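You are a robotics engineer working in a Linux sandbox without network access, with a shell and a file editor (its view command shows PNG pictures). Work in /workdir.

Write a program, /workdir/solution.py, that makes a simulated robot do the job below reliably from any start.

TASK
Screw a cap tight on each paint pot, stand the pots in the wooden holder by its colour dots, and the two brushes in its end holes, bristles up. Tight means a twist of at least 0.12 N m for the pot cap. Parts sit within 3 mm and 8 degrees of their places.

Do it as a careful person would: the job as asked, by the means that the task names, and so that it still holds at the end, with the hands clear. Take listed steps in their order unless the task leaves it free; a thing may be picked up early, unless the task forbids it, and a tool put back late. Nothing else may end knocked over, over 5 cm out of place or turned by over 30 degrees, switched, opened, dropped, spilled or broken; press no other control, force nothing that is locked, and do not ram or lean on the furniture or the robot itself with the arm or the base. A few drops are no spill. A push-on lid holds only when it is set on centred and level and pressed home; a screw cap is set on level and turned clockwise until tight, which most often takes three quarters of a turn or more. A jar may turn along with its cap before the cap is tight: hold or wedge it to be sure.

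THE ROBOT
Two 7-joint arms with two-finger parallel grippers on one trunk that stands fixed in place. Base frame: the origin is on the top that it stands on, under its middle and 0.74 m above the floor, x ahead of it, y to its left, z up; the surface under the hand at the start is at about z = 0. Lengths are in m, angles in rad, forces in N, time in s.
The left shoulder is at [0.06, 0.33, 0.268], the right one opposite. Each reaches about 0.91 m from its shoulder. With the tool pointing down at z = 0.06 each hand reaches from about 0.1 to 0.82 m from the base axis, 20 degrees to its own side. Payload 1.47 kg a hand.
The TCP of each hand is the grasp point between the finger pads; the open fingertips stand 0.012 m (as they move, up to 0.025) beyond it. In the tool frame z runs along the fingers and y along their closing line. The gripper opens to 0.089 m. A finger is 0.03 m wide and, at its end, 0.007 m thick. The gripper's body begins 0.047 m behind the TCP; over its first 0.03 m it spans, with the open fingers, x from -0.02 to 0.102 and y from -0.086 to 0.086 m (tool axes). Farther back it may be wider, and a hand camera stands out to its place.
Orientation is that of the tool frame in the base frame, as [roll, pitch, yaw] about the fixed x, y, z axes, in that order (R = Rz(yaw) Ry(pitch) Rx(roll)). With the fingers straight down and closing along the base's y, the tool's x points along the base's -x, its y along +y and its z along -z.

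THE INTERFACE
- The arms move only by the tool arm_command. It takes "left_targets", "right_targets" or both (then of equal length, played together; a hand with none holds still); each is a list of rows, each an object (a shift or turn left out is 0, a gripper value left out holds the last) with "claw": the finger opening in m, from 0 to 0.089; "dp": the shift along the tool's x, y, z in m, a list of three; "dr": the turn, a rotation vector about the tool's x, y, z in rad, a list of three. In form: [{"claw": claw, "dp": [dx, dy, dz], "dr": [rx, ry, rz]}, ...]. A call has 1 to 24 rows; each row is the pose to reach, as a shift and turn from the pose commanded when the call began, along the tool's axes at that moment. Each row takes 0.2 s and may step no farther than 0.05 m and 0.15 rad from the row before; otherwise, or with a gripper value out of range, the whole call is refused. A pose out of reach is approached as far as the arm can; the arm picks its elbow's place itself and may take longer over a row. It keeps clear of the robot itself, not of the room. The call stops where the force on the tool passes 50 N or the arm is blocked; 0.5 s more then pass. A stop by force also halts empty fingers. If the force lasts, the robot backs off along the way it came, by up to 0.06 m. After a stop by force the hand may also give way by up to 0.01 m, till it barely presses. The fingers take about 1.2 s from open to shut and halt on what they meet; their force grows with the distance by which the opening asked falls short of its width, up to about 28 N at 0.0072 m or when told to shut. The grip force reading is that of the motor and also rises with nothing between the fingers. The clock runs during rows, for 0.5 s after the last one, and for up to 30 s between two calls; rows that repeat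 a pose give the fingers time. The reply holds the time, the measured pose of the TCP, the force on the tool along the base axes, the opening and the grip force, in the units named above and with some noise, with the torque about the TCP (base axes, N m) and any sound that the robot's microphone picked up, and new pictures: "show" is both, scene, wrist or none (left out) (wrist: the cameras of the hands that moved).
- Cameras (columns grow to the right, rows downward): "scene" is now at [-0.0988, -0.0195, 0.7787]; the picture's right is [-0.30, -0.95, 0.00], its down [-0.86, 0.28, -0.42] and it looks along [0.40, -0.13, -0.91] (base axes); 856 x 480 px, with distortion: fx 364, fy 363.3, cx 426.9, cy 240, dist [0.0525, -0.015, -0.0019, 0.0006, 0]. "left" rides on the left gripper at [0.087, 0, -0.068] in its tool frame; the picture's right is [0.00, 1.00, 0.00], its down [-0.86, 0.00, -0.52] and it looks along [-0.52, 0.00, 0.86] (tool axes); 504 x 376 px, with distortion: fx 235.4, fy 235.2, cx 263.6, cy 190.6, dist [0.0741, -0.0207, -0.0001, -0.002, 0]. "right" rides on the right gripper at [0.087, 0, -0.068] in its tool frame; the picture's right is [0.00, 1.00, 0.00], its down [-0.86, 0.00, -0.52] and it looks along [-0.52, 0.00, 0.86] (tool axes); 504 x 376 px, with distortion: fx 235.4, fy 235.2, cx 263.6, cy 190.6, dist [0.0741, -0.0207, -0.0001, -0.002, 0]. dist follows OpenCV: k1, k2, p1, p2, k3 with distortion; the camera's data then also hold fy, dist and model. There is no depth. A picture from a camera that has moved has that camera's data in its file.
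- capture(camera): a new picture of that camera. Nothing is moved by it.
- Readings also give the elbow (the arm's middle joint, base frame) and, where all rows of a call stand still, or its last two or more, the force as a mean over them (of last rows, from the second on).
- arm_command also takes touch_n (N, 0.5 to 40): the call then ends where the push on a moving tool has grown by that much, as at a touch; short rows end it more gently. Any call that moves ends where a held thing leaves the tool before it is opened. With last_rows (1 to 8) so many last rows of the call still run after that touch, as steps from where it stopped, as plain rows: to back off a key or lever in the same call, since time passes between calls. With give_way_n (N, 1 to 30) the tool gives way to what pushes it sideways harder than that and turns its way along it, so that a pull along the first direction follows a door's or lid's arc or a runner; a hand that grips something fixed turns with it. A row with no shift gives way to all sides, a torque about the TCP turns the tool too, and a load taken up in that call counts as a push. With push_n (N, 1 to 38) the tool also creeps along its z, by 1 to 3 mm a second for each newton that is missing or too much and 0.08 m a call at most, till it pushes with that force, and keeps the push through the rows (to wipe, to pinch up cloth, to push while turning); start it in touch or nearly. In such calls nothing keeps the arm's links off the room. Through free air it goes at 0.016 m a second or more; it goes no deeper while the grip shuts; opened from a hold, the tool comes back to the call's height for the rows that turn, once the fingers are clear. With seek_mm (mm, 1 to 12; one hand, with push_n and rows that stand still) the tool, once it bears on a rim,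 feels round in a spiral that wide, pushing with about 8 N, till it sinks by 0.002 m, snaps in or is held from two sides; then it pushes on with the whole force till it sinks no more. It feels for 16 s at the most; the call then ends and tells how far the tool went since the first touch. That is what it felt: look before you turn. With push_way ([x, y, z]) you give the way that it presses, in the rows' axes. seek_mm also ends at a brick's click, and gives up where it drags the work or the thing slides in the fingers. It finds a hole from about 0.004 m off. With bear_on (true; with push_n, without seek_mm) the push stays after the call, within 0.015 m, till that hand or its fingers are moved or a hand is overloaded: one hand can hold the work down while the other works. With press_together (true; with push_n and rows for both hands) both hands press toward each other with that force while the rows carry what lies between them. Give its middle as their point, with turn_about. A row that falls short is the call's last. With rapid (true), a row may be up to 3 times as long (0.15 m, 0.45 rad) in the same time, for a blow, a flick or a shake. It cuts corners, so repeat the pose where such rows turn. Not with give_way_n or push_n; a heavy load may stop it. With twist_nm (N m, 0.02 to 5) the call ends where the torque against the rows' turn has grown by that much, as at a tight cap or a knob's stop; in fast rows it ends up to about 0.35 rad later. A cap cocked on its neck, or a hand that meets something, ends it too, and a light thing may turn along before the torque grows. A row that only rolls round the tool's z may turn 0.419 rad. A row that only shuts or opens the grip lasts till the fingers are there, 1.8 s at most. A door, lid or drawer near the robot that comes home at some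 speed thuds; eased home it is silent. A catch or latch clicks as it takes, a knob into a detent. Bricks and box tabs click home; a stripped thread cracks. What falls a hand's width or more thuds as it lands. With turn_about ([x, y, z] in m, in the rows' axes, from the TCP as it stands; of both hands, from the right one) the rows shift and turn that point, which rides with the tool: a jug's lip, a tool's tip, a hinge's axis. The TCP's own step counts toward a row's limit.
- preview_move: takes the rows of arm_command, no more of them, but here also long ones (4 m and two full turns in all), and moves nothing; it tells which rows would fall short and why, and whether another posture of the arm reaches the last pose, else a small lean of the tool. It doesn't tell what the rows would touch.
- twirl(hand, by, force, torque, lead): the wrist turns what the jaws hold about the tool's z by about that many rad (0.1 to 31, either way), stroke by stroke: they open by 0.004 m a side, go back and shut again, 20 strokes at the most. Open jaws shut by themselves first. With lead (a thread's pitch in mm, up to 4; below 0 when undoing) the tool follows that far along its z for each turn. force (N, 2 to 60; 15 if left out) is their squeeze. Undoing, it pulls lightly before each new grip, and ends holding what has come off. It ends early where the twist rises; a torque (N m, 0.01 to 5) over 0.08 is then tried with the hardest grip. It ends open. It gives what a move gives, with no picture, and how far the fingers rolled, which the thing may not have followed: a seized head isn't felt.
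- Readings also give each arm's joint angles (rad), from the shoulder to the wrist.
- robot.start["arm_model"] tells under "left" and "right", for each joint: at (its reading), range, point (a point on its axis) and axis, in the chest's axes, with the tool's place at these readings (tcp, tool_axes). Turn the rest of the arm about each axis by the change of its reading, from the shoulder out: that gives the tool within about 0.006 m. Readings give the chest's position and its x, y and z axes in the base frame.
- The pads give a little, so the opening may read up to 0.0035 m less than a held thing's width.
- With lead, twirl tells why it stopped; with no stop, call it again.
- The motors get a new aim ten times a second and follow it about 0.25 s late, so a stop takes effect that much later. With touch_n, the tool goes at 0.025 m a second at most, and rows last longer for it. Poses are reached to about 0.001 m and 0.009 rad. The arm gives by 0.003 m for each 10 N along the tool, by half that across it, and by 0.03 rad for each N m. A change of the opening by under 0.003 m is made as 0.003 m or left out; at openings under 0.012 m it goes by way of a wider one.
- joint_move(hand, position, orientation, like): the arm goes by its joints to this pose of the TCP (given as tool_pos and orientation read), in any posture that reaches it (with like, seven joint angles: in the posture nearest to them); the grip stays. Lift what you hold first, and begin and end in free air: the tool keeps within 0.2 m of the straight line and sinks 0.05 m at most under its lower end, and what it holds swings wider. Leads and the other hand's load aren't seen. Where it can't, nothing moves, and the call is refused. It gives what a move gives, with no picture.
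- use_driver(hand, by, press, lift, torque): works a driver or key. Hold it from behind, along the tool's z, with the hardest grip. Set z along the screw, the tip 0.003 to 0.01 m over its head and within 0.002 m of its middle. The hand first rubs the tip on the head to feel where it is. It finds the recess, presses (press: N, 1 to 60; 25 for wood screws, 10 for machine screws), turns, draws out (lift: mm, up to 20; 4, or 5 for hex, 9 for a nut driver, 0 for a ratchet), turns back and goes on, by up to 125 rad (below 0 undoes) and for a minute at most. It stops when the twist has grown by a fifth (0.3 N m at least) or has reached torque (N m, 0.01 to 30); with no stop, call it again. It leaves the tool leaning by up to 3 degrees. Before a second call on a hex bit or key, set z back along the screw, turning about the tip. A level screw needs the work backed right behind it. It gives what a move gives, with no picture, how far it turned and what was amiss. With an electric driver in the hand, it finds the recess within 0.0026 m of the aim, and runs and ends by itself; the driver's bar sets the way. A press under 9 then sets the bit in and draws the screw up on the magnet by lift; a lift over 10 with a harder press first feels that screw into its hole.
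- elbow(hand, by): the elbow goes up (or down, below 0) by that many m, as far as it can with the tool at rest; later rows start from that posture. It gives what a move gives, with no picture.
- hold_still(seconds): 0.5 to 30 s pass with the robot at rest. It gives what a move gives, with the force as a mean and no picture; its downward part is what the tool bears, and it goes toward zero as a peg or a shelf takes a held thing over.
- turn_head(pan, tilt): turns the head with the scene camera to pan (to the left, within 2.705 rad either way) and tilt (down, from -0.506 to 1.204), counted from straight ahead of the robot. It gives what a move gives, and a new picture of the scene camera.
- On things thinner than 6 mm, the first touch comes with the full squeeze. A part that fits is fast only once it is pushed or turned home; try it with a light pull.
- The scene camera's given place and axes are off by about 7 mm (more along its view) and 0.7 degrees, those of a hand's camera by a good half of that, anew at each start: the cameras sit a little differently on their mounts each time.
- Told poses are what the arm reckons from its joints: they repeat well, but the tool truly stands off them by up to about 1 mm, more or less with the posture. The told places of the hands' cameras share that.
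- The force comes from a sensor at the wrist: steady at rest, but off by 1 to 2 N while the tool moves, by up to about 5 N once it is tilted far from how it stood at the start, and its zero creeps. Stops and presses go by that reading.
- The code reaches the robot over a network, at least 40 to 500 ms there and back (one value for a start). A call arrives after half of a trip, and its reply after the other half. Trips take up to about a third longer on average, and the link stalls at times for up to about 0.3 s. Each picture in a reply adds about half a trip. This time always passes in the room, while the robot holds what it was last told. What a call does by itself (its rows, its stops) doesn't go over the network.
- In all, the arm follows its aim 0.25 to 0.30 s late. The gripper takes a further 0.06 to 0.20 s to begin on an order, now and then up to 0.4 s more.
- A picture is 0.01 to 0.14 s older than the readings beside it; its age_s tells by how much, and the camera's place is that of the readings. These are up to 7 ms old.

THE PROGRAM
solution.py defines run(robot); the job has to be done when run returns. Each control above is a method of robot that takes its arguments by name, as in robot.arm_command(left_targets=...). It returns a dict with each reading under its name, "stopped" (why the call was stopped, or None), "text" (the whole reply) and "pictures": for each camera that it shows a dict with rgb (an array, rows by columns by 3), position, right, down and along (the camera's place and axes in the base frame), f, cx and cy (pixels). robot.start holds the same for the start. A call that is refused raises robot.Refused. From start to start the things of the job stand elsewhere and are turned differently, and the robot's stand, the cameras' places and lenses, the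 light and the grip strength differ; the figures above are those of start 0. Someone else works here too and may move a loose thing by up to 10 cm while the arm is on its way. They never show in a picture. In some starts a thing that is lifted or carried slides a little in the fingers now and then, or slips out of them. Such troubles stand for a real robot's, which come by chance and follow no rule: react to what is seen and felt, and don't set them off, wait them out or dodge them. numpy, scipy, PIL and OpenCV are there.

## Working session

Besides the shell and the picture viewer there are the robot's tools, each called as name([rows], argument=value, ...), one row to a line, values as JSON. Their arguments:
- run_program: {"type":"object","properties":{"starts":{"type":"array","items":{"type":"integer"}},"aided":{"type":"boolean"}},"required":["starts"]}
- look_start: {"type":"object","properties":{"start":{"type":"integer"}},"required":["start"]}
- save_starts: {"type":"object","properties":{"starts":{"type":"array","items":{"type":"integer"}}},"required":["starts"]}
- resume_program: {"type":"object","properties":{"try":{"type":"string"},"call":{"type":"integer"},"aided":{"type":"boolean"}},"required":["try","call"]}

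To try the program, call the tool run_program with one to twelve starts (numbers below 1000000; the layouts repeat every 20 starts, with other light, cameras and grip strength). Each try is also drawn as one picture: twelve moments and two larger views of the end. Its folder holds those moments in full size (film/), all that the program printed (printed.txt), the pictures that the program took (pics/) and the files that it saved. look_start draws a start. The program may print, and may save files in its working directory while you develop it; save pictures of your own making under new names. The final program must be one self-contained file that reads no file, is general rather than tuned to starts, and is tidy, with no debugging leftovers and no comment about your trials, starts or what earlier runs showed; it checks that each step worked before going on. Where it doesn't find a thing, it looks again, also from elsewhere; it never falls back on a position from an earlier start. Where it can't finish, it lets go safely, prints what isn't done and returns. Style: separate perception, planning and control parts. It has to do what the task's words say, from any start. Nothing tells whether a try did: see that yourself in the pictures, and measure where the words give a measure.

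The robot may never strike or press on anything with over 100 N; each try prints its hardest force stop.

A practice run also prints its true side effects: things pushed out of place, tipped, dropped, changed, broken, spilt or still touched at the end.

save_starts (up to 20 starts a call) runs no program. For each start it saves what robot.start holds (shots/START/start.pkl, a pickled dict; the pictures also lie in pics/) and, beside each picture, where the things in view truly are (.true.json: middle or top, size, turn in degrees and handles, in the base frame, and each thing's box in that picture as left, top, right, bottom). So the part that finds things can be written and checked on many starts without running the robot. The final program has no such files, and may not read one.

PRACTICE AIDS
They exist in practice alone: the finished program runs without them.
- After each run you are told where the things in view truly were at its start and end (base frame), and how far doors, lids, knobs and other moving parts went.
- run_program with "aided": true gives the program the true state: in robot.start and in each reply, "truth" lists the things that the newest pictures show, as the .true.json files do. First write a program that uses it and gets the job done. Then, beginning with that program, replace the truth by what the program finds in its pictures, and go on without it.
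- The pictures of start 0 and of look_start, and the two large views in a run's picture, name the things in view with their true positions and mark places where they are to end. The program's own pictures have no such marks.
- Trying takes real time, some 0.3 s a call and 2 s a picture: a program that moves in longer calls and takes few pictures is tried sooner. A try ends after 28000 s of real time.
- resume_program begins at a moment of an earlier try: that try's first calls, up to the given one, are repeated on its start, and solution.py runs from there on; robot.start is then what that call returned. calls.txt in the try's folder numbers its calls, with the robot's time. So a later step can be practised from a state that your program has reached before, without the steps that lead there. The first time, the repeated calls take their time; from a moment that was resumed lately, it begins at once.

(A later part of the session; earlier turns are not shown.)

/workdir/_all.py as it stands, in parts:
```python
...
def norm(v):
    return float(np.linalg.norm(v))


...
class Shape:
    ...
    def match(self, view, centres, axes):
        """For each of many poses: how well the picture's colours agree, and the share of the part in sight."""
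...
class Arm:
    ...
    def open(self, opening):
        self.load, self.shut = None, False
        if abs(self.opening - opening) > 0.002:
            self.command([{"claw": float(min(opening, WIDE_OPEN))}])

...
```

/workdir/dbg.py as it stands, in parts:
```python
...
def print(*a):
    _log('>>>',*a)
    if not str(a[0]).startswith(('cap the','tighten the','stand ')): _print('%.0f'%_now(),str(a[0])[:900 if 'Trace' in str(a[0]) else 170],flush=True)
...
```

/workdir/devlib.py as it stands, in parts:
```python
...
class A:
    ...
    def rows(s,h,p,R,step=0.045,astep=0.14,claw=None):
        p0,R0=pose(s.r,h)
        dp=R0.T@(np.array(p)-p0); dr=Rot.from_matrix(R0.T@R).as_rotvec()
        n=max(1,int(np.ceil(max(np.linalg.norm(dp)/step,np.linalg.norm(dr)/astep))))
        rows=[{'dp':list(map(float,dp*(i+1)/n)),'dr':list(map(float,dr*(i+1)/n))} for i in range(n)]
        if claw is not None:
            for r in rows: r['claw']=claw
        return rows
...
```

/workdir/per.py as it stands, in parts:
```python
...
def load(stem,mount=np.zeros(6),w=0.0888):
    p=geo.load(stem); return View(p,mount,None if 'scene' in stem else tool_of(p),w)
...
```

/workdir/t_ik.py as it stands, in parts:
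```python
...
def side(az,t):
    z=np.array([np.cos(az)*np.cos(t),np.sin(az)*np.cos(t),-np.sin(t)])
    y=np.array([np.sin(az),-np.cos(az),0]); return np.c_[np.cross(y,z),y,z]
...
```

View /workdir/runs/022_start55/film.png

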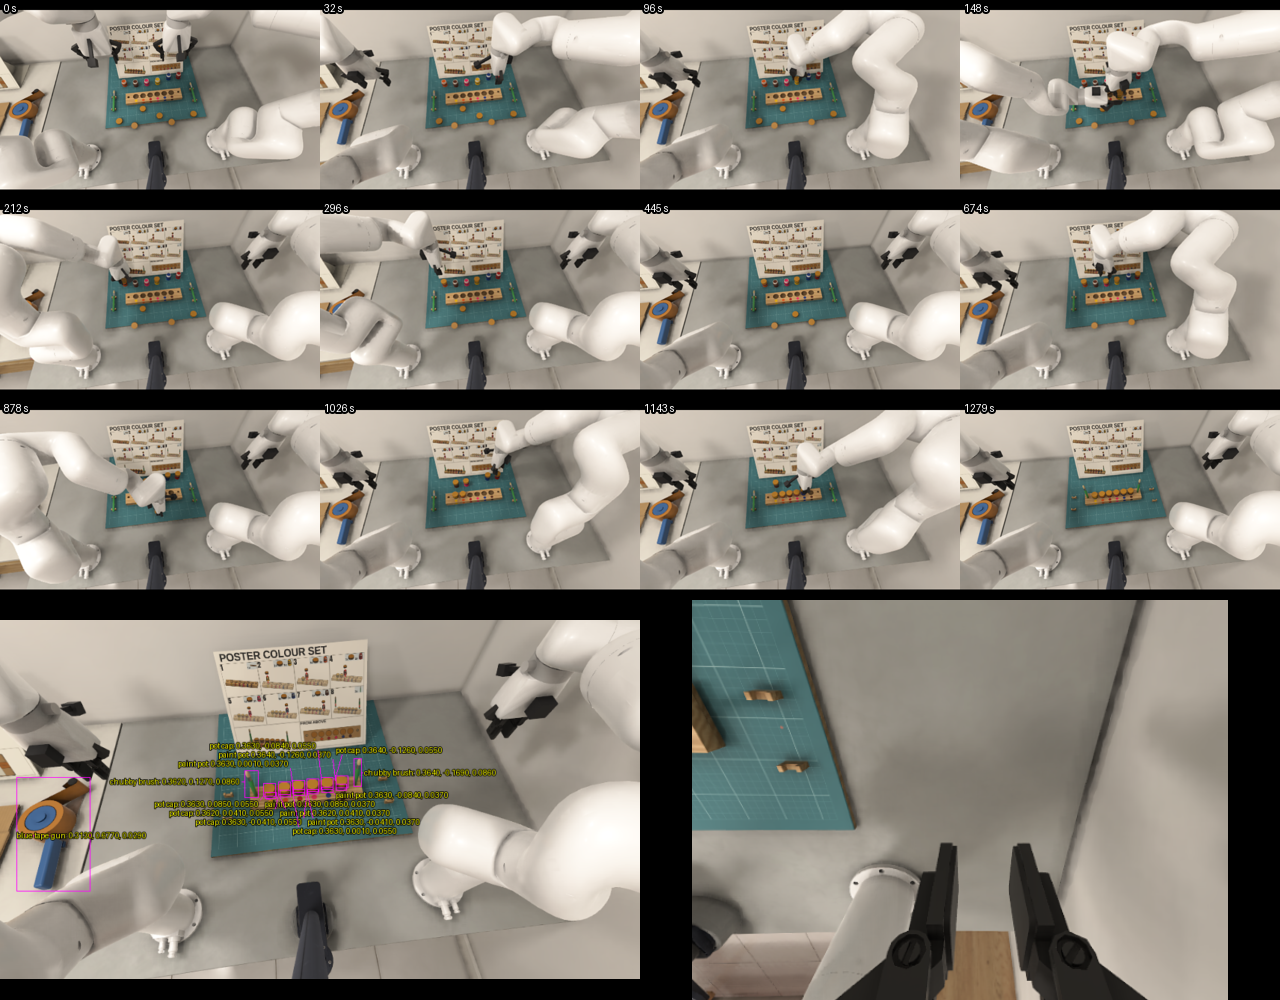

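```bash
cd /workdir && cat > t_ins.py <<'E'
import pickle,glob,re,sys,numpy as np
from scipy.spatial.transform import Rotation as R
np.set_printoptions(precision=1,suppress=True,linewidth=200)
for run in sorted(glob.glob('runs/022_*'))+sorted(glob.glob('runs/018_*')):
    try: d=pickle.load(open(run+'/rec.pkl','rb'))
    except Exception: continue
    calls=d['calls']; step=''; side=None
    for l in open(run+'/log.txt'):
        if '>>>' in l: step=l.split('>>> ')[1].strip()
        m=re.search(r'clasp: (\w+)',l)
        if m: side=m.group(1)
        m=re.match(r'\s*[\d.]+ #(\d+)  lower: (\w+) off (.*)',l)
        if m and step.startswith('stand'):
            n=int(m.group(1)); ok=m.group(2)=='True'
            i=n-1 if ok else n-2
            c=calls[i][2]
            j=i-1
            while side+'_wrist_force' not in calls[j][2]: j-=1
            k=i
            while 'truth' not in calls[k][2]: k-=1
            b=calls[j][2]; T=calls[k][2]['truth']
            f=np.subtract(c[side+'_wrist_force'],b[side+'_wrist_force'])
            dp=np.subtract(c[side+'_tool_pos'],b[side+'_tool_pos'])*1e3
            az=np.degrees(np.arctan2(*R.from_euler('xyz',c[side+'_orientation']).as_matrix()[[1,0],0]))
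            if not ok or len(sys.argv)>1 or last_bad: print(run[-7:],step[6:22].ljust(17),side[0],'%4.0f'%az,ok,m.group(3).ljust(18),'F',f,'moved',dp)
            last_bad=not ok
E
sed -i 's/^for run in/last_bad=False\nfor run in/' t_ins.py; python3 t_ins.py
```

```text
start31 the red pot in t  r   75 False [ 0.9  0.1 16.5]   F [ 0.1 -0.3  1. ] moved [ 0.8  0.1 -4.8]
start31 the red pot in t  r   75 False [ 1.   0.2 16.2]   F [-0.3 -0.2  1.4] moved [ 1.5  0.5 -5. ]
start31 the red pot in t  r   75 False [ 0.4  2.5 18.1]   F [0.2 0.  1. ] moved [-0.1  2.7 -3.8]
start31 the red pot in t  r   75 True [ 0.7 -0.8  0.3]   F [0.2 0.5 0.9] moved [  0.6  -2.4 -20.8]
start32 the red pot in t  r   75 False [ 0.2  0.  14.8]   F [0.4 0.2 0.7] moved [ 0.5  0.  -7.5]
start32 the red pot in t  r   75 True [-0.2  0.5 -1.1]   F [-0.9 -0.5  0.9] moved [  0.1   0.7 -23.5]
start48 the orange pot i  l -105 False [ 0.7  0.2 15.8]   F [ 0.  -0.2  0.1] moved [ 0.2  0.3 -6.3]
start48 the orange pot i  l -105 False [ 1.1  0.2 16.4]   F [0.4 0.3 0.8] moved [ 1.5 -0.8 -6.6]
start48 the orange pot i  l -105 False [ 0.4 -1.3 17.5]   F [-0.1  0.   1.5] moved [ 0.8 -1.6 -4.3]
start48 the orange pot i  l -105 True [ 0.6  1.1 -0.4]   F [-0.3  0.2  1.3] moved [  0.    2.7 -21.9]
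start48 the brown pot in  l  -90 False [ 1.   0.5 16.5]   F [-0.3  0.9  1.3] moved [ 1.  -0.1 -5.1]
start48 the brown pot in  l  -90 False [ 0.7  0.8 16.2]   F [-0.5  0.5  1.3] moved [ 1.3  1.5 -5.2]
start48 the brown pot in  l  -90 False [ 0.6 -2.1 17.9]   F [ 0.1 -0.2  0.9] moved [ 0.  -3.5 -3.5]
start48 the brown pot in  l  -90 True [ 0.7  1.3 -0.2]   F [0.1 0.1 1. ] moved [  0.3   1.  -22.8]
start48 a brush in the f  l -105 False [-0.2 -0.3 15.3]   F [ 0.1 -0.1 -0.4] moved [-0.2 -0.7 -7.1]
start48 a brush in the f  l -104 True [-0.8  0.  -1.9]   F [0.  0.1 1. ] moved [ -0.9  -0.2 -23.2]
start55 the red pot in t  r   90 False [ 0.7 -0.7 15.2]   F [ 0.2 -0.1  0.2] moved [-0.1 -1.1 -6.6]
start55 the red pot in t  r   90 False [-0.   0.2 15.6]   F [ 0.1 -0.1  0.1] moved [-0.3  1.6 -6.3]
start55 the red pot in t  r   90 False [ 0.7  1.6 17.3]   F [-0.1 -0.2  1.2] moved [ 0.3  2.6 -5.3]
start55 the red pot in t  r   90 True [-0.2 -1.  -0.6]   F [-0.3 -0.4  1.7] moved [ -0.4  -2.4 -22.7]
start55 the brown pot in  r   90 False [ 0.8 -0.4 15.5]   F [-0.2 -0.3  0. ] moved [ 1.  -1.4 -6.1]
start55 the brown pot in  r   90 False [ 0.7  0.  16.4]   F [ 0.  -2.2  1.3] moved [ 0.7  1.  -5.4]
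start55 the brown pot in  r   90 False [ 0.9  1.6 17.4]   F [-0.3  0.2  0.8] moved [ 0.9  1.6 -4.2]
start55 the brown pot in  r   90 True [ 0.9 -1.  -0.4]   F [-0.5  0.   1.4] moved [  1.   -2.7 -21.7]
start55 a brush in the s  r  105 False [ 0.6 -0.2 16.6]   F [ 0.3 -0.7  0.3] moved [ 0.7 -0.4 -4.9]
start55 a brush in the s  r  106 True [ 0.6 -0.2 -1.1]   F [ 0.2 -0.1  0.5] moved [  1.4  -0.1 -23.4]
start17 the brown pot in  l  -90 False [ 0.8  0.1 15.7]   F [-0.2  0.6  0.9] moved [ 0.1 -1.  -6.2]
start17 the brown pot in  l  -90 False [ 1.   0.9 15.3]   F [-0.1  0.2  0.3] moved [ 1.1  1.6 -6.6]
start17 the brown pot in  l  -90 False [ 0.  -3.4 17.6]   F [0.2 0.2 1.3] moved [-0.3 -4.8 -5.2]
start17 the brown pot in  l  -90 True [ 0.5  0.8 -0.2]   F [-0.1 -0.2  0.9] moved [  0.    0.9 -21.9]
start17 a brush in the f  l -121 False [ 0.1 -0.4 16.1]   F [0.  0.1 0.5] moved [ 0.1  0.  -5.9]
start17 a brush in the f  l -121 True [ 0.9  0.4 -1.8]   F [-0.5  0.3  0.4] moved [  1.1   0.8 -23.2]
```

```bash
cd /workdir && cat > t_ins2.py <<'E'
import pickle,glob,re,sys,numpy as np
np.set_printoptions(precision=1,suppress=True,linewidth=200)
allr={'pot':[],'brush':[]}
for run in sorted(glob.glob('runs/022_*'))+sorted(glob.glob('runs/018_*')):
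    try: d=pickle.load(open(run+'/rec.pkl','rb'))
    except Exception: continue
    recs=d['rec']; rows={'left':[],'right':[]}
    L=[(int(m.group(1)),m.group(2)) for m in (re.match(r'\s*[\d.]+ #(\d+)  lower: (\w+)',l) for l in open(run+'/log.txt')) if m]
    for i,r in enumerate(recs[:-1]):
        if r['what']!='track_holder': continue
        ok=[o for n,o in L if 0<n-r['n']<=2]
        if not ok: continue
        nxt=[x for x in recs[i+1:] if 'world' in x][0]
        hp,ha=nxt['world']['holder'][0]
        sock=hp+ha@r['spot']
        pos,ax=r['screens'][0][0]; half=r['screens'][0][1]
        brush=half[2]>0.05
        T=r['truth']; H=[x for x in T if 'holder' in x['name']][0]
        yaw=np.radians(H['yaw']+90); yaw=np.arctan2(ha[1,0],ha[0,0])
        c,s=np.cos(yaw),np.sin(yaw)
        ts=np.array(H['centre'][:2])+np.array([[c,-s],[s,c]])@r['spot'][:2]
        P=min([x for x in T if ('brush' if brush else 'paint pot') in x['name']],key=lambda x:np.linalg.norm(x['centre']-pos))
        tp,ta=r['view']['tool']; ex=ta[:2,0]/np.linalg.norm(ta[:2,0]); ey=np.array([-ex[1],ex[0]])
        ep=pos[:2]-P['centre'][:2]; es=sock[:2]-ts
        B=np.array([ex,ey])*1e3
        j=r['n']-1
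        side='left' if np.linalg.norm(np.array([c for c in d['calls'][:j+1] if 'left_tool_pos' in c[2]][-1][2]['left_tool_pos'])-tp)<0.003 else 'right'
        row=np.r_[B@ep,B@es,B@(es-ep),ok[0]=='True']
        allr['brush' if brush else 'pot'].append(row)
        if not brush: rows[side].append(row)
    for sd,v in rows.items():
        if v: v=np.array(v); print(run[-7:],sd[0],len(v),'pot err',v[:,:2].mean(0),'socket err',v[:,2:4].mean(0),'true miss',v[:,4:6].mean(0),'ok',int(v[:,6].sum()))
for k,v in allr.items():
    v=np.array(v); print(k,len(v),np.round(v.mean(0),2).tolist(),np.round(v.std(0),2).tolist()); print(' fails',np.round(v[v[:,6]==0].mean(0),2).tolist(),' ok',np.round(v[v[:,6]==1].mean(0),2).tolist())
E
python3 t_ins2.py
```

```text
start27 l 1 pot err [-1.3 -0.4] socket err [-0.9 -0.8] true miss [ 0.4 -0.3] ok 1
start27 r 5 pot err [0.6 0.2] socket err [0.6 0.5] true miss [0.  0.3] ok 5
start31 l 1 pot err [-0.3 -1.2] socket err [ 0.3 -0.6] true miss [0.6 0.6] ok 1
start31 r 8 pot err [0.8 0. ] socket err [ 0.3 -0.2] true miss [-0.5 -0.2] ok 5
start32 l 1 pot err [-2.5 -0.1] socket err [-1.4  0.1] true miss [1.  0.2] ok 1
start32 r 9 pot err [-0.8  0.2] socket err [-0.5 -0.1] true miss [ 0.3 -0.3] ok 8
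start43 l 2 pot err [ 1.1 -0.1] socket err [ 0.6 -0. ] true miss [-0.5  0.1] ok 2
start43 r 4 pot err [-0.3  0.5] socket err [-0.6  0.5] true miss [-0.3  0. ] ok 4
start44 l 2 pot err [0.5 0.8] socket err [0.5 0.3] true miss [ 0.  -0.5] ok 2
start44 r 4 pot err [0.1 1.1] socket err [-0.4  0.4] true miss [-0.5 -0.8] ok 4
start48 l 10 pot err [-1.2  0.9] socket err [-0.8  0.9] true miss [0.4 0. ] ok 4
start48 r 2 pot err [-0.   0.5] socket err [-0.2  0.1] true miss [-0.2 -0.4] ok 2
start50 l 1 pot err [-0.9  1.2] socket err [-0.3  0.2] true miss [ 0.7 -1.1] ok 1
start50 r 5 pot err [-0.7  1.1] socket err [-0.8  1.1] true miss [-0.1  0.1] ok 5
start55 l 2 pot err [ 0.2 -0.7] socket err [ 0.1 -0.4] true miss [-0.   0.3] ok 2
start55 r 10 pot err [-0.5  0. ] socket err [0.2 0.3] true miss [0.6 0.3] ok 4
start17 l 5 pot err [-0.4  0.8] socket err [-0.2  1.1] true miss [0.2 0.3] ok 2
start17 r 4 pot err [-0.1  1.2] socket err [-0.2  1.1] true miss [-0.1 -0.1] ok 4
start19 l 2 pot err [ 1.2 -0.3] socket err [ 0.8 -0.3] true miss [-0.4 -0.1] ok 2
start19 r 4 pot err [0.8 0.4] socket err [0.2 0.4] true miss [-0.5 -0. ] ok 4
start40 l 2 pot err [-1.4  0.3] socket err [-1.3  0.9] true miss [0.1 0.6] ok 2
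start40 r 4 pot err [-0.9 -0.5] socket err [-0.7 -0.4] true miss [0.2 0.1] ok 4
pot 88 [-0.26, 0.37, -0.2, 0.35, 0.06, -0.02, 0.78] [0.89, 0.68, 0.66, 0.68, 0.52, 0.49, 0.41]
 fails [-0.63, 0.43, -0.21, 0.6, 0.42, 0.17, 0.0]  ok [-0.16, 0.35, -0.2, 0.28, -0.04, -0.07, 1.0]
brush 25 [0.99, 0.31, 0.42, 0.13, -0.57, -0.18, 0.88] [0.84, 0.83, 0.75, 0.64, 1.02, 0.68, 0.32]
 fails [1.03, 0.91, 1.3, 0.6, 0.27, -0.31, 0.0]  ok [0.98, 0.23, 0.3, 0.07, -0.69, -0.16, 1.0]
```

```bash
cd /workdir && sed -n '365,404p' runs/022_start55/log.txt | cut -c1-170; grep -n -B6 -A3 "is not where" runs/022_start55/log.txt runs/022_start44/log.txt | cut -c1-200; grep -B8 -A8 "found no way" runs/022_start32/log.txt | cut -c1-330; grep -B8 -A3 "no clear path" runs/022_start27/log.txt | cut -c1-200
```

```text
1069.0 #650  >>> stand the blue pot in the holder
1069.0 #650  travel r [ 486.  -128.8   64.2] az75 tilt0 c0.06 o52 q[ 0.4  0.3  0.   2.2  0.   0.6 -0.9]
1073.4 #653  track: p111 blue pot4 [ 485.5 -126.3   32.1] t0 err [ 0.5  0.7 -0.1] tilt 0 capz 18
1077.8 #656  clasp: right 0.0344 tool [ 485.5 -126.    63.8]
1079.0 #657  stop arm_command stopped in row 3 (right hand): the held thing left the tool; the commanded pose is now the measured one
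1079.0 #657  >>> setback while trying to stand the blue pot in the holder: the blue pot slipped out of the fingers
1079.0 #657  recover 
1079.0 #657    withdraw 
1079.0 #657    unload 
1079.0 #657    withdraw 
1082.5 #659      travel r [ 340.1 -486.3  250. ] az0 tilt0 c0.00 o88 q[-0.5 -0.5  0.   2.5 -0.   1.2 -0.5]
1085.0 #661  survey 
1085.0 #662    travel l [356.6 107.2 210. ] az52 tilt0 c0.00 o88 q[ 0.6 -0.3  0.   2.4  0.   1.   1.5]
1088.0 #664    travel l [316.6 -22.8 210. ] az-17 tilt0 c0.00 o88 q[ 0.9 -0.1  0.   2.2  0.   1.   0.6]
1089.9 #666    travel l [356.6  97.2 210. ] az-92 tilt0 c0.00 o88 q[ 0.7 -0.3  0.   2.4  0.   1.  -0.9]
1092.6 #668    travel l [376.6 -32.8 210. ] az-166 tilt0 c0.00 o88 q[ 0.9  0.1  0.   2.   0.   1.1 -2. ]
1094.7 #670    travel l [339.9 433.7 250. ] az0 tilt0 c0.00 o88 q[-0.4 -0.6  0.   2.5  0.   1.2 -0.4]
1097.5 #671    travel r [ 356.6 -152.8  210. ] az-52 tilt0 c0.00 o88 q[ 0.5 -0.4  0.   2.5 -0.   1.1  1.4]
1100.5 #673    travel r [316.6 -22.8 210. ] az17 tilt0 c0.00 o88 q[ 0.9 -0.2  0.   2.3 -0.   1.   0.6]
1102.3 #675    travel r [ 356.6 -142.8  210. ] az92 tilt0 c0.00 o88 q[ 0.6 -0.4  0.   2.5 -0.   1.1 -1. ]
1105.0 #677    travel r [376.6 -12.8 210. ] az166 tilt0 c0.00 o88 q[ 0.8 -0.1  0.   2.2 -0.   1.  -2.1]
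1107.1 #679    take_stock: holder [356.4 -22.9  33. ] 0.2
         yellow pot4 [362.7  82.6  38.1] t0 err [-0.3 -0.4 -0.1] tilt 0 capz 18
         orange pot4 [362.7  39.3  38.1] t0 err [-0.3 -0.7 -0.1] tilt 0 capz 18
         red pot4 [363.4  -0.9  38.1] t0 err [-0.6  0.1 -0.1] tilt 0 capz 18
         pink pot4 [363.1 -42.7  38.1] t0 err [ 0.1  0.3 -0.1] tilt 0 capz 18
         blue pot4 [ 486.6 -127.    32.2] t0 err [-0.4 -0.  -0. ] tilt 0 capz 18
         brown pot4 [453.7  74.3  32.2] t0 err [-0.3 -0.7 -0. ] tilt 0 capz 18
         brush [ 357.  -260.1   24.7] t90 err [-1.  -0.1 -0.3] tilt 90
         brush [356.3 209.6  24.7] t90 err [-1.7 -0.4 -0.3] tilt 90
1107.1 #679  >>> stand the blue pot in the holder
1107.1 #679  travel r [ 486.6 -127.    64.2] az135 tilt0 c0.12 o52 q[ 0.4  0.3  0.   2.2  0.   0.6 -1.9]
1133.8 #682  track: p121 blue pot4 [ 486.7 -126.4   32.1] t0 err [-0.3  0.6 -0.1] tilt 0 capz 18
1138.6 #685  clasp: right 0.0344 tool [ 486.3 -126.    64.2]
1139.8 #687  check_load: p122 grip [-0.8  1.1 31.7] z [  1.   -0.3 -57.3] blue pot4 [ 487.6 -125.7   72.6] t1 err [-0.4  0.2  0.4] tilt 0 capz 18
1139.8 #687  travel r [362.6 -85.9  69.9] az105 tilt1 c0.02 o46 q[ 0.7  0.   0.   2.5  0.   0.6 -1.2]
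1141.8 #689  check_load: p123 grip [-0.8  1.1 31.7] z [  1.   -0.3 -57.3] blue pot4 [362.8 -84.5  77.9] t0 err [-0.1  0.5  0.7] tilt 1 capz 18
1141.8 #689  track_holder: p123 [356.7 -22.4  33. ] 0.24
1143.3 #691  check_load: p124 grip [-0.8  1.1 31.7] z [  1.   -0.3 -57.3] blue pot4 [363.9 -84.   60.1] t0 err [-0.1  0.   0.9] tilt 2 capz 18
1143.3 #691  track_holder: p124 [356.6 -22.7  33. ] 0.24
runs/022_start55/log.txt-132- 423.4 #257  SLID [-2.1 -0.1  1.6] 0 deg
runs/022_start55/log.txt-133- 423.4 #257  check_load: p39 grip [-3.9  1.1 33. ] z [  0.5  -0.5 -57.3] red pot4 [ 485.1 -191.1   54.3] t0 err [-0.9 -0.1 -0.9] tilt 1 capz 17
runs/022_start55/log.txt-134- 426.3 #258  lower: True off [ 0.4  0.3 -0.3]
runs/022_start55/log.txt-135- 429.4 #260  >>> cap the pink pot
runs/022_start55/log.txt-136- 429.4 #260  travel r [ 340.1 -486.3  250. ] az0 tilt0 c0.00 o88 q[-0.5 -0.5  0.   2.5 -0.   1.2 -0.5]
runs/022_start55/log.txt-137- 434.9 #262  travel l [285.3  45.8  35.4] az-15 tilt0 c0.54 o52 q[0.9 0.1 0.  2.6 0.  0.4 0.6]
runs/022_start55/log.txt:138: 439.4 #266  >>> setback while trying to cap the pink pot: the cap is not where it was
runs/022_start55/log.txt-139- 439.4 #266  recover 
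runs/022_start55/log.txt-140- 439.4 #266    withdraw 
runs/022_start55/log.txt-141- 442.1 #267      travel l [339.9 433.7 250. ] az0 tilt0 c0.00 o88 q[-0.4 -0.6  0.   2.5  0.   1.2 -0.4]
--
runs/022_start44/log.txt-233- 752.6 #457  travel r [233.5  78.9  35.4] az45 tilt0 c0.67 o52 q[1.2 0.3 0.  2.3 0.  0.5 0.4]
runs/022_start44/log.txt-234- 761.1 #462  track: p71 cap [232.2  79.3  15.5] t0 err [-0.8  0.3 -0.5] tilt 0
runs/022_start44/log.txt-235- 766.7 #465  clasp: right 0.0341 tool [231.8  79.3  35.8]
runs/022_start44/log.txt-236- 767.9 #467  check_load: p72 grip [ 0.6  0.4 20.6] z [  0.2  -0.  -57.3] cap [230.8  79.3  54.6] t0 err [-1.2  0.3 -0.4] tilt 0
runs/022_start44/log.txt-237- 767.9 #467  travel r [422.   90.4  73.5] az30 tilt0 c0.18 o46 q[ 0.9  0.5  0.   1.9 -0.   0.8  0.3]
runs/022_start44/log.txt-238- 770.1 #469  check_load: p73 grip [ 0.6  0.4 20.6] z [  0.2  -0.  -57.3] cap [421.6  91.7  82. ] t0 err [-1.4 -0.3 -0. ] tilt 0
runs/022_start44/log.txt:239: 770.1 #469  >>> setback while trying to cap the brown pot: the brown pot is not where it was
runs/022_start44/log.txt-240- 770.1 #469  recover 
runs/022_start44/log.txt-241- 770.1 #469    withdraw 
runs/022_start44/log.txt-242- 770.1 #469    unload 
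 653.7 #386  set_aside 
 653.7 #386    travel r [ 340.1 -569.9  250. ] az0 tilt0 c0.00 o88 q[-0.7 -0.4  0.   2.3 -0.   1.2 -0.7]
 660.8 #388    travel l [ 183.1 -252.9   35.6] az9 tilt19 c2.48 o52 q[1.3 0.6 0.  1.7 0.5 0.8 1.1]
 666.9 #392    track: p63 cap [ 186.6 -252.4   11.6] t22 err [-1.4  1.6 -0.4] tilt 21
 666.9 #392    travel l [ 178.7 -251.7   34.4] az25 tilt15 c2.43 o52 q[1.3 0.6 0.  1.9 0.3 0.4 1.5]
 670.2 #393      TEXT time: 670.2 | left_tool_pos: [0.1932, -0.2171, 0.1711] | left_orientation: [2.964, 0.194, 0.426] | left_wrist_force: [-0.9, -0.4, 0.6] | left_moment: [0.09, -0.14, 0.03] | left_grip_width: 0.052 | left_finger_force: 0.0 | left_joint angles: [1.278, 0.236, 0.007, 1.981, 0.243, 0.735, 1.564] | left_elbow: [0.
 670.2 #393    travel l [339.9 390.1 250. ] az0 tilt0 c0.00 o88 q[-0.2 -0.7  0.   2.6 -0.   1.2 -0.2]
 673.0 #394    travel l [ 178.7 -251.7   34.4] az25 tilt15 c2.43 o52 q[1.3 0.6 0.  1.9 0.3 0.4 1.5]
 673.0 #394  >>> setback while trying to cap the blue pot: joint_move was refused: it found no way there; nothing moved
 673.0 #394  recover 
 673.0 #394    withdraw 
 673.0 #394    withdraw 
 673.0 #394  survey 
 673.0 #395    travel l [356.6   6.7 210. ] az52 tilt0 c0.00 o88 q[ 0.8 -0.1  0.   2.2 -0.   1.   1.7]
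 676.4 #397    travel l [ 316.6 -123.3  210. ] az-17 tilt0 c0.03 o88 q[ 1.1  0.2  0.   1.9 -0.   1.1  0.8]
 678.5 #399    travel l [356.6  -3.3 210. ] az-92 tilt0 c0.00 o88 q[ 0.8 -0.1  0.   2.2 -0.   1.  -0.8]
 681.1 #401    travel l [ 376.6 -133.3  210. ] az-166 tilt0 c0.08 o88 q[ 1.   0.3  0.   1.7 -0.   1.1 -1.9]
 455.2 #230    travel l [ 140.8 -259.3   34.5] az-159 tilt56 c6.32 o52 q[ 1.2  0.6  0.   2.   1.7  0.8 -2.8]
 465.6 #235    track: p43 cap [ 135.6 -269.3   11.5] t20 err [-1.4  0.7 -0.5] tilt 21
 473.7 #238    clasp: left 0.0343 tool [ 138.9 -258.6   34.6]
 475.0 #240    check_load: p44 grip [-14.1   1.6  21.4] z [ 53.8  -0.1 -19.7] cap [ 160.4 -237.2   52.4] t20 err [-0.6  0.8 -0.6] tilt 20
 475.0 #240    travel l [437.9 120.1  38.1] az-105 tilt70 c2.13 o46 q[ 0.   0.6  0.   2.2  1.2  1.3 -2.8]
 480.6 #242    check_load: p45 grip [-14.2   1.9  21.4] z [ 53.8  -0.1 -19.8] cap [432.9 105.5  39.6] t0 err [-1.1  0.5 -0.4] tilt 0
 483.4 #243    lower: True off [ 0.   0.1 -0.6]
 486.1 #245  travel l [339.9 390.  250. ] az0 tilt0 c0.00 o88 q[-0.2 -0.7  0.   2.6  0.   1.2 -0.2]
 486.1 #245  >>> setback while trying to cap the red pot: there is no clear path
 486.1 #245  recover 
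 486.1 #245    withdraw 
 494.6 #247      travel l [339.9 390.  250. ] az0 tilt0 c0.00 o88 q[-0.2 -0.7  0.   2.6  0.   1.2 -0.2]
```

```bash
cd /workdir && cat src/c_shape.py src/f_chain.py; cat p_ret.py p_drift.py | head -60
```

```text
class Shape:
    """A turned part, about the z axis through its middle.

    The profile lists its rings from the foot to the top as (radius, height, colour of the band
    that leads up to the ring); a band without a colour is not used to recognise the part.
    `marked` are the heights of those rings that show as a line on its face; the fingers take it
    between the heights `held`.
    """

    def __init__(self, profile, marked, held):
        rings = np.array([(0.0, 0.0)] + [ring[:2] for ring in profile])
        self.radius, self.length = rings.max(0)
        self.marked = np.isin(rings[:, 1], marked)
        self.rings = rings - [0.0, self.length / 2]
        self.normals = unit(np.diff(rings, axis=0))[:, ::-1] * [1, -1]
        self.colours = [colour for _, _, colour in profile]
        self.skin = self._skin()
        self.held = np.array(held) - self.length / 2
        self.width = 2 * self.radius
        self.hull = np.concatenate([radius * spokes(24) + height * UP for radius, height in self.rings[1:-1]])

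    def _skin(self):
        """For each colour: points spread over its bands, and their normals scaled by the area they stand for."""
        skin = {}
        for low, high, normal, colour in zip(self.rings, self.rings[1:], self.normals, self.colours):
            slant = norm(high - low)
            rows = math.ceil(slant / 0.009)
            for radius, height in low + (np.arange(rows)[:, None] + 0.5) / rows * (high - low) if colour else ():
                out = spokes(max(5, round(radius / 0.0013)))
                area = math.tau * radius * slant / rows / len(out)
                skin.setdefault(colour, []).append(
                    np.c_[radius * out + height * UP, area * (normal[0] * out + normal[1] * UP)])
        return {colour: np.hsplit(np.concatenate(parts), 2) for colour, parts in skin.items()}

    def reach_down(self, axis):
        """How far its lowest point lies under its middle."""
        level = math.sqrt(max(0.0, 1 - axis[2] ** 2))
        return float(np.max(self.rings[:, 0] * level - self.rings[:, 1] * axis[2]))

    def outline(self, eye):
        """Its contour and the lines on its face as seen from a point."""
        parts = []
        for index, (radius, height) in enumerate(self.rings[1:-1], 1):
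            out = spokes(max(16, round(radius / 0.0004)))
            points = radius * out + height * UP
            outward, upward = np.sum((eye - points) * out, -1), eye[2] - height
            (r0, h0), (r1, h1) = self.normals[index - 1:index + 1]
            lower, upper = self.colours[index - 1:index + 1]
            below, above = r0 * outward + h0 * upward > 0, r1 * outward + h1 * upward > 0
            convex = r0 * h1 - h0 * r1 > 0
            for keep, inward, step in (
                    (convex & below & ~above, h0 * out - r0 * UP, colour_step("mat", lower)),
                    (convex & above & ~below, r1 * UP - h1 * out, colour_step("mat", upper)),
                    (self.marked[index] & above & below, r1 * UP - h1 * out, colour_step(lower, upper))):
                if keep.any():
                    parts.append(Outline(points, out[:, [1, 0, 2]] * [-1, 1, 0], inward, 0 * out + step).only(keep))
        for low, high, normal, colour in zip(self.rings, self.rings[1:], self.normals, self.colours):
            count = min(round(norm(high - low) / 0.002), 20)
            cos = (low[0] - normal[1] * (eye[2] - low[1]) / max(normal[0], 1e-9)) / max(norm(eye[:2]), 1e-9)
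            for side in (1, -1) if count > 1 and abs(cos) < 0.95 else ():
                out = heading(azimuth_of(eye) + side * math.acos(cos))
                ends = low[0] * out + low[1] * UP, high[0] * out + high[1] * UP
                parts.append(segment(*ends, count, -out, colour_step("mat", colour)))
        outline = Outline.join(parts)
        steps = np.arange(0.001, min(self.length, 0.05), 0.002)[:, None, None]
        way = outline.points + steps * unit(eye - outline.points)
        hull = np.interp(way[..., 2], self.rings[1:-1, 1], self.rings[1:-1, 0], left=0.0, right=0.0)
        return outline.only(~np.any(np.hypot(way[..., 0], way[..., 1]) < hull - 0.0003, axis=0))

    def match(self, view, centres, axes):
        """For each of many poses: how well the picture's colours agree, and the share of the part in sight."""
        agreed, seen, facing = np.zeros((3, len(centres)))
        for colour, (points, normals) in self.skin.items():
            points = centres[:, None] + points @ axes.transpose(0, 2, 1)
            area = np.sum((normals @ axes.transpose(0, 2, 1)) * unit(view.pos - centres)[:, None], -1).clip(0)
            shown = area * view.shows(points)
            agreed += np.sum(shown * view.like(colour, points), 1)
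            seen += shown.sum(1)
            facing += area.sum(1)
        return agreed / np.maximum(seen, 0.5 * facing + 1e-12), seen / (facing + 1e-12)

    def agreement(self, views, poses):
        """The mean match of each pose over the better half of the pictures that would show it."""
        match, seen = np.array([self.match(view, *stacked(poses)) for view in views]).transpose(1, 2, 0)
        count = np.maximum((np.sum(seen > 0.4, 1) + 1) // 2, 1)
        return np.cumsum(-np.sort(-match, 1), 1)[np.arange(len(poses)), count - 1] / count

    def best_of(self, views, poses):
        """The pose that the colours in all the pictures agree with best."""
        match, seen = np.array([self.match(view, *stacked(poses)) for view in views]).transpose(1, 2, 0)
        return poses[np.argmax(np.sum((match - 0.5) * seen ** 2, 1))]

    def lengthwise(self, views, pose):
        """The best pose along the same line, either way round."""
        shifts = np.arange(-0.55 * self.length, 0.55 * self.length, 0.002)
        return self.best_of(views, [Pose.along(pose.pos + shift * pose.z, way * pose.z)
                                    for way in (1, -1) for shift in shifts])

    def polished(self, views, pose, shift, tilt):
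        """The best pose nearby, found in ever smaller steps."""
        steps = np.random.default_rng(0).normal(size=(5, 48, 2, 3)) * 0.65 ** np.arange(5)[:, None, None, None]
        for trials in steps:
            pose = self.best_of(views, [pose] + [pose.shifted(shift * a).turned(tilt * b) for a, b in trials])
        return pose

    def fit(self, views, guess, shift, tilt, axes=np.eye(3), reaches=(6, 4, 2.5, 1.5)):
        """The pose near a guess at which the outline fits, and its Fit.

        The guess is thought to be off by `shift` along and by `tilt` about the given axes.
        """
        def pose_at(values):
            return guess.turned(axes @ values[3:]).shifted(axes @ values[:3])

        def staging(values):
            pose = pose_at(values)
            return [(view, pose) for view in views]

        spread = np.r_[np.broadcast_to(shift, 3), np.broadcast_to(tilt, 3)] + 1e-6
        fit = fit_outline(self.outline, staging, np.zeros(6), spread, reaches)
        return pose_at(fit.values), fit


class Stage(IntEnum):
    """Where a pot's cap is: off, resting on the neck, or in one of three even steps down its thread."""
    OPEN, CAPPED, STARTED, NEARLY_DOWN, SCREWED = range(5)


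def pot_shape(paint, stage):
    body = [(0.0141, 0.0, paint), (0.0159, 0.0017, paint), (0.0159, 0.0188, paint), (0.0159, 0.0266, "black"),
            (0.0159, 0.029, paint), (0.0138, 0.0322, paint)]
    if stage == Stage.OPEN:
        top = [(0.0138, 0.0438, "white"), (0.0122, 0.04385, "white"), (0.0, 0.0439, paint)]
        return Shape(body + top, marked=(0.0188, 0.0266, 0.0322, 0.04385), held=(0.015, 0.029))
    rim = np.interp(stage, (Stage.CAPPED, Stage.SCREWED), (0.0372, 0.0333))
    top = [(0.0138, rim, None), (0.017, rim, None), (0.017, rim + 0.0129, "cap"), (0.0, rim + 0.013, "cap")]
    return Shape(body + top, marked=(0.0188, 0.0266, rim + 0.0129), held=(rim, rim + 0.013))


POTS = {(paint, stage): pot_shape(paint, stage) for paint in PAINTS for stage in Stage}
CAP = Shape([(0.017, 0.0, "cap"), (0.017, 0.0129, "cap"), (0.0, 0.013, "cap")], marked=(0.0129,), held=(0.0, 0.013))
BRUSH = Shape([(0.0035, 0.0, "green"), (0.0061, 0.0036, "green"), (0.0061, 0.1002, "green"), (0.0054, 0.1003, None),
               (0.0054, 0.1187, None), (0.0059, 0.1284, "bristle"), (0.0041, 0.1384, "bristle"),
               (0.0017, 0.1417, "bristle"), (0.0, 0.1418, None)], marked=(0.1002, 0.1187), held=(0.046, 0.082))


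# ======================================================================================
# Planning
# ======================================================================================

OUTWARD = {"left": 1, "right": -1}
OTHER = {"left": "right", "right": "left"}
# The part of each joint's range that plans use, and the zone at its ends that they shun.
JOINT_LOW = np.array([-2.8, -1.3, -2.8, 0.9, -2.8, -0.6, -2.95])
JOINT_HIGH = np.array([2.8, 1.5, 2.8, 3.06, 2.8, 2.8, 2.95])
JOINT_SHUN = np.array([0.5, 0.4, 0.5, 0.4, 0.5, 0.8, 0.7])
WRIST_ROLL = 2.7            # how far the last joint may go in a stroke of screwing
VISE_OPENING = 0.06         # of the fingers round a pot that is held in the air
ARMS_APART = 0.02           # the robot itself keeps its arms about this much farther apart than the spheres below
SAFE_HEIGHT = 0.075         # whatever is this high clears any pot
JUMP_HEIGHT = 0.17          # moves by the joints begin and end at least this high
HEAD_POST = [Solid(level_pose(0, 0, 0.04), (0.057, 0.057, 0.045), cylinder=True),
             Solid(level_pose(-0.03, 0, 0.098), (0.11, 0.032, 0.018)),
             Solid(level_pose(0, 0, 0.45), (0.045, 0.045, 0.35), cylinder=True)]
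WALL_BESIDE_MAT = 0.33      # on the right there is a wall, on the left a neighbour's low things
HAND_BODY = np.array([(0.0, y, -0.072, 0.03) for y in (-0.058, -0.03, 0.0, 0.03, 0.058)]
                     + [(0.05, 0.0, -0.08, 0.033), (0.085, 0.0, -0.078, 0.033)]
                     + [(0.0, 0.0, z, 0.055) for z in (-0.11, -0.15, -0.2, -0.25)])
FOREARM = np.array([(share, 0.06) for share in (0.0, 0.25, 0.5, 0.75, 1.0)])      # share of its length, radius
UPPER_ARM = np.array([(0.0, 0.035, 0.075), (0.2, 0.06, 0.05), (0.4, 0.06, 0.05)]         # share, offset inward, radius
                     + [(share, 0.0, 0.055) for share in (0.45, 0.7, 0.95)])
FINGERS_BULK = np.array([(0.0, y, z, 0.025) for y in (-0.035, 0.035) for z in (-0.03, 0.0)])


def hand_spheres(opening):
    """The hand as spheres (x, y, z, radius) in the tool's frame; the fingers are points."""
    fingers = [(x, side * (opening / 2 + out), fingertip(opening) - behind, 0.0)
               for side in (1, -1) for behind in (0.0, 0.012, 0.024, 0.04, 0.06)
               for out in (0.0, finger_thickness(behind)) for x in np.linspace(-1, 1, 5) * FINGER_HALF_WIDTH]
    return np.r_[fingers, HAND_BODY]


def load_spheres(shape, grip):
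    heights = np.linspace(-0.5, 0.5, 2 + int(shape.length / 0.02)) * shape.length
    points = (heights[:, None, None] * UP + shape.radius * spokes(10)).reshape(-1, 3)
    return np.c_[grip.place(points), np.zeros(len(points))]


class Chain:
    """The kinematics of one arm; all methods work on many postures at once."""

    def __init__(self, start, side):
        model = start["arm_model"][side]
        chest = Pose(np.array(start["chest position"]), np.array(start["chest axes"]).T)
        self.zero = np.array(model["at"])
        self.pivots = chest.place(np.array(model["point"]))
        self.spindles = unit(np.array(model["axis"]) @ chest.axes.T)
        self.tool = chest @ Pose(np.array(model["tcp"]), np.array(model["tool_axes"]).T)
        self.shoulder = self.pivots[0]
        self.inward = -OUTWARD[side]
        self.column = [Solid(level_pose(*at_height(self.shoulder + ahead * X, top / 2)), (radius, radius, top / 2), True)
                       for ahead, radius, top in ((0.007, 0.075, 0.1), (0.0, 0.06, 0.33))]

    def forward(self, joints):
        """The tool's positions and axes, and a point on and the direction of each joint's axis."""
        shift, spin = np.zeros((len(joints), 3)), np.tile(np.eye(3), (len(joints), 1, 1))
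        pivots, spindles = [], []
        for pivot, spindle, angles in zip(self.pivots, self.spindles, (joints - self.zero).T):
            pivots.append(spin @ pivot + shift)
            spindles.append(spin @ spindle)
            spin = spin @ Rotation.from_rotvec(np.outer(angles, spindle)).as_matrix()
            shift = pivots[-1] - spin @ pivot
        return spin @ self.tool.pos + shift, spin @ self.tool.axes, np.stack(pivots, 1), np.stack(spindles, 1)

    def poses(self, joints):
        return [Pose(*pose) for pose in zip(*self.forward(np.array(joints))[:2])]

    def solve(self, tools, seeds, free_elbow=False):
        """The joint angles near the seeds for these tool poses, and which of them were reached."""
        pos, axes = stacked(tools)
        joints = np.array(seeds, float)
        for _ in range(30):
            at, facing, pivots, spindles = self.forward(joints)
            miss = np.c_[pos - at, 0.15 * np.cross(facing, axes, axis=1).sum(2)]
            reached = (np.linalg.norm(miss, axis=1) < 1e-4) & (np.sum(facing * axes, (1, 2)) > 2)
            if reached.all():
                break
            rates = np.concatenate([np.cross(spindles, at[:, None] - pivots), 0.3 * spindles], 2)
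            rates[:, 2] *= free_elbow
            step = (rates @ np.linalg.solve(rates.transpose(0, 2, 1) @ rates + 1e-4 * np.eye(6), miss[..., None]))[..., 0]
            joints += step / np.maximum(np.abs(step).max(1, keepdims=True) / 0.4, 1)
        return joints, reached

    def posture(self, tools):
        """For each tool pose the easiest posture with the elbow up, and its strain (infinite if there is none)."""
        pos, axes = stacked(tools)
        wrist = pos - 0.25 * axes[:, :, 2] - self.shoulder
        trials = []
        for forearm_roll in (0.0, 1.7, -1.7) if np.min(-axes[:, 2, 2]) < 0.8 else (0.0,):
            seeds = np.tile([0.0, 0.0, 0.0, 2.3, forearm_roll, 1.0, 0.0], (len(tools), 1))
            seeds[:, 0] = self.spindles[0, 2] * np.arctan2(wrist[:, 1], wrist[:, 0])
            _, facing, _, spindles = self.forward(seeds)
            sine = np.einsum("nij,ni->n", np.cross(facing[:, :, :2], axes[:, :, :2], axis=1), spindles[:, 6])
            seeds[:, 6] = np.arctan2(sine, np.sum(facing[:, :, :2] * axes[:, :, :2], (1, 2)))
            joints, reached = self.solve(tools, seeds)
            joints = wrap(joints)
            trials.append((joints, np.where(reached, self.strain(joints), np.inf)))
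        joints, strain = (np.array(part) for part in zip(*trials))
        best = strain.argmin(0), range(len(tools))
        return joints[best], strain[best]

    @staticmethod
    def strain(joints):
        margin = np.minimum(joints - JOINT_LOW, JOINT_HIGH - joints)
        stretch = np.maximum(joints[..., 1], 0.0)
        strain = np.sum(ramp(margin, JOINT_SHUN, 0.0) ** 2, -1) + 0.05 * np.abs(joints[..., 4]) + 0.8 * stretch ** 2
        return np.where(margin.min(-1) > 0, strain, np.inf)

    def spheres(self, joints, on_tool):
        """Centres and radii of spheres that cover the hand, the forearm and, last, the upper arm."""
        pos, axes, pivots, spindles = self.forward(joints)
        shoulder, elbow, wrist = pivots[:, 1], pivots[:, 3], pivots[:, 5]
        links = ([wrist + share * (elbow - wrist) for share, _ in FOREARM]
                 + [shoulder + share * (pivots[:, 2] - shoulder) + offset * self.inward * spindles[:, 1]
                    for share, offset, _ in UPPER_ARM])
        centres = np.concatenate([pos[:, None] + on_tool[:, :3] @ axes.transpose(0, 2, 1), np.stack(links, 1)], 1)
        return centres, np.r_[on_tool[:, 3], FOREARM[:, -1], UPPER_ARM[:, -1]]
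def run(robot):
    np.set_printoptions(precision=2,suppress=True,linewidth=200)
    robot.start['pictures']={s:robot.capture(camera=s)['pictures'][s] for s in OUTWARD}
    rig=Rig(robot); a=rig.arms['left']
    def pot():
        r=robot.capture(camera='left'); print([x['centre'] for x in r['truth'] if 'paint pot' in x['name'] and abs(x['centre'][1]+0.165)<0.05], a.joints, a.tool.pos*1e3)
    pot(); a.open(0.042); pot()
    ang=(math.radians(80)-azimuth_of(a.aim.axes[:,0]))%math.tau; print(ang)
    aim=a.aim
    a.follow([aim.turned(p*UP) for p in np.linspace(0,ang,math.ceil(ang/STEP)+1)[1:]]); pot()
STEP=0.35
def run(robot):
    np.set_printoptions(precision=2,suppress=True,linewidth=200)
    w=Worker(robot)
    for s in w.arms: w.park(s)
    def st(a,tag): print(tag,'%.1f'%w.rig.reading['time'],a.joints,a._read('elbow'),'off %.1f'%(1e3*norm(a.tool.pos-a.aim.pos)))
    for side,pos,az0 in (('left',[0.411,-0.165,0.16],80),('left',[0.40,0.1,0.16],100)):
        a=w.arms[side]; ch=w.planner.chains[side]
        tool=Pose(np.array(pos),hand_axes(math.radians(az0)))
        q=ch.posture([tool])[0][0]; a.jump(tool,q); st(a,'start')
        for i in range(4):
            a.follow([a.aim]*10); st(a,'still')
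            if i==0: break
        for i in range(8):
            a.follow([a.aim.turned(-0.14*k*UP) for k in range(1,5)]); st(a,'cw')
        for i in range(4):
            a.follow([a.aim.turned(0.28*k*UP) for k in range(1,5)]); st(a,'ccw')
        a.jump(tool,q); st(a,'reset')
        a.follow([a.aim.turned(-0.14*k*UP) for k in range(1,21)]); st(a,'CW')
        a.follow([a.aim.turned(0.35*k*UP) for k in range(1,9)]); st(a,'CCW')
        a.follow([a.aim.turned(-0.14*k*UP) for k in range(1,21)]); st(a,'CW')
        a.follow([a.aim.turned(0.35*k*UP) for k in range(1,9)]); st(a,'CCW')
```

```bash
cd /workdir && sed -n '242,275p' runs/022_start44/log.txt | grep -v travel | cut -c1-140; grep "brown pot0" runs/022_start44/log.txt | cut -c1-140; sed -n '139,175p' runs/022_start55/log.txt | grep " cap " | cut -c1-140; cat build.py ed.py lint.py p_stop.py mont.py; cp -r src src_bak5
```

```text
 770.1 #469    unload 
 772.4 #471      check_load: p74 grip [ 0.6  0.4 20.6] z [  0.2  -0.  -57.3] cap [229.9  78.5  39.4] t0 err [-1.1 -0.5 -0.6] tilt 0
 774.8 #472      lower: True off [-0.2  0.4 -0.6]
 777.2 #474    withdraw 
 783.2 #477  survey 
 806.8 #495    take_stock: holder [356.8 -25.4  33. ] -0.4
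         yellow pot4 [430.4 -50.2  32.1] t0 err [-0.6 -0.2 -0.1] tilt 0 capz 18
         orange pot4 [447.  135.3  32.2] t0 err [ 1.  -0.7 -0. ] tilt 0 capz 18
         red pot4 [ 472.4 -238.4   32.1] t0 err [-0.6 -0.4 -0.1] tilt 0 capz 18
         pink pot4 [430.4  14.4  32.2] t0 err [ 0.4 -0.6 -0. ] tilt 0 capz 18
         blue pot4 [ 428.4 -127.1   32.1] t0 err [-0.6 -0.1 -0.1] tilt 0 capz 18
         brown pot0 [474.8  74.1  31. ] t0 err [ 0.8 -0.9 -0. ] tilt 0
         brush [357.7 209.6  24.7] t90 err [-0.3 -0.4 -0.3] tilt 90
         brush [ 356.4 -260.3   24.7] t90 err [-1.6 -0.3 -0.3] tilt 90
         cap [231.6  80.   15.5] t0 err [ 0.6  0.  -0.5] tilt 0
 806.8 #495  >>> cap the brown pot
 838.1 #498  track: p84 cap [230.5  80.4  15.5] t0 err [-0.5  0.4 -0.5] tilt 0
 843.9 #501  clasp: right 0.0341 tool [230.4  80.7  36.1]
 845.0 #503  check_load: p85 grip [ 0.1  0.5 20.6] z [ -0.2  -0.1 -57.3] cap [230.4  81.4  55.5] t0 err [-0.6  0.4 -0.5] tilt 0
 847.5 #505  check_load: p86 grip [ 0.1  0.5 20.6] z [ -0.2  -0.1 -57.3] cap [475.3  73.6  80.4] t0 err [-0.7  0.6  0.4] tilt 0
 847.5 #505  track: p86 brown pot0 [473.6  74.8  30.9] t0 err [-0.4 -0.2 -0.1] tilt 0
         brown pot0 [422.8  90.3  31. ] t0 err [ 0.8 -0.7 -0. ] tilt 0
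         brown pot0 [474.8  74.1  31. ] t0 err [ 0.8 -0.9 -0. ] tilt 0
 847.5 #505  track: p86 brown pot0 [473.6  74.8  30.9] t0 err [-0.4 -0.2 -0.1] tilt 0
 849.1 #507  track: p87 brown pot0 [473.9  74.7  30.9] t0 err [-0.1 -0.3 -0.1] tilt 0
         cap [ 188.2 -104.8   11.9] t22 err [ 0.2  0.2 -1.1] tilt 22
         cap [242.6 -21.7  15.5] t0 err [-0.4  0.3 -0.5] tilt 0
         cap [192.7  97.   13.4] t31 err [-0.3 -0.  -0.6] tilt 31
         cap [467.9 145.5  48.7] t2 err [-1.1 -0.5 -0.3] tilt 0
"""python3 build.py [patch files...]: concatenates src (and dev patches) into solution.py"""
import glob,sys
s=''.join(open(f).read() for f in sorted(glob.glob('/workdir/src/[a-z]_*.py')))
for p in sys.argv[1:]: s+='\n\n'+open(p).read()
compile(s,'solution.py','exec'); open('/workdir/solution.py','w').write(s); print(len(s.splitlines()),'lines')
def sub(f,a,b,n=1):
    f='/workdir/src/'+f.removesuffix('.py')+'.py' if not f.startswith('/') else f
    s=open(f).read(); assert a in s,(f,a[:80]); open(f,'w').write(s.replace(a,b,n))
"""crude undefined-name / unused check"""
import ast,sys,builtins,re
src=open(sys.argv[1] if len(sys.argv)>1 else 'solution.py').read(); t=ast.parse(src)
defs=set(dir(builtins))
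for n in ast.walk(t):
    if isinstance(n,(ast.FunctionDef,ast.ClassDef)): defs.add(n.name)
    elif isinstance(n,ast.Name) and isinstance(n.ctx,ast.Store): defs.add(n.id)
    elif isinstance(n,ast.arg): defs.add(n.arg)
    elif isinstance(n,ast.alias): defs.add((n.asname or n.name).split('.')[0])
    elif isinstance(n,ast.ExceptHandler) and n.name: defs.add(n.name)
print('undefined',sorted({(n.id,n.lineno) for n in ast.walk(t) if isinstance(n,ast.Name) and n.id not in defs}))
names=[n.name for n in ast.walk(t) if isinstance(n,(ast.FunctionDef,ast.ClassDef))]+[x.id for n in t.body if isinstance(n,ast.Assign) for tt in n.targets for x in ast.walk(tt) if isinstance(x,ast.Name)]
print('unused',[n for n in names if len(re.findall(r'\b'+n+r'\b',src))<2 and not n.startswith('__')])
attrs={n.attr for n in ast.walk(t) if isinstance(n,ast.Attribute) and isinstance(n.ctx,ast.Load) and isinstance(n.value,(ast.Name,ast.Attribute)) and (getattr(n.value,'id',None) or n.value.attr) in('self','worker','planner','world','arm','helper','rig','load','seat','reach')}
stored={n.attr for n in ast.walk(t) if isinstance(n,ast.Attribute) and isinstance(n.ctx,ast.Store)}
print('attrs?',sorted(attrs-defs-stored))
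print('long',[i+1 for i,l in enumerate(src.split('\n')) if len(l)>120][:40])
Job.PATIENCE=7
import sys,cv2,numpy as np,os
def mont(files,out,cols=3,scale=1.0,crop=None):
    ims=[]
    for f in files:
        im=cv2.imread(f) if isinstance(f,str) else f
        if crop: im=im[crop[1]:crop[3],crop[0]:crop[2]]
        im=cv2.resize(im,None,fx=scale,fy=scale,interpolation=cv2.INTER_CUBIC if scale>1 else cv2.INTER_AREA)
        if isinstance(f,str): cv2.putText(im,os.path.basename(f)[:-4],(3,14),0,0.5,(0,255,255),1)
        ims.append(im)
    h=max(i.shape[0] for i in ims);w=max(i.shape[1] for i in ims)
    ims=[cv2.copyMakeBorder(i,0,h-i.shape[0],0,w-i.shape[1],0) for i in ims]
    while len(ims)%cols: ims.append(np.zeros_like(ims[0]))
    cv2.imwrite(out,np.vstack([np.hstack(ims[i:i+cols]) for i in range(0,len(ims),cols)]))
if __name__=='__main__':
    mont(sys.argv[4:],sys.argv[1],int(sys.argv[2]),float(sys.argv[3]))
```

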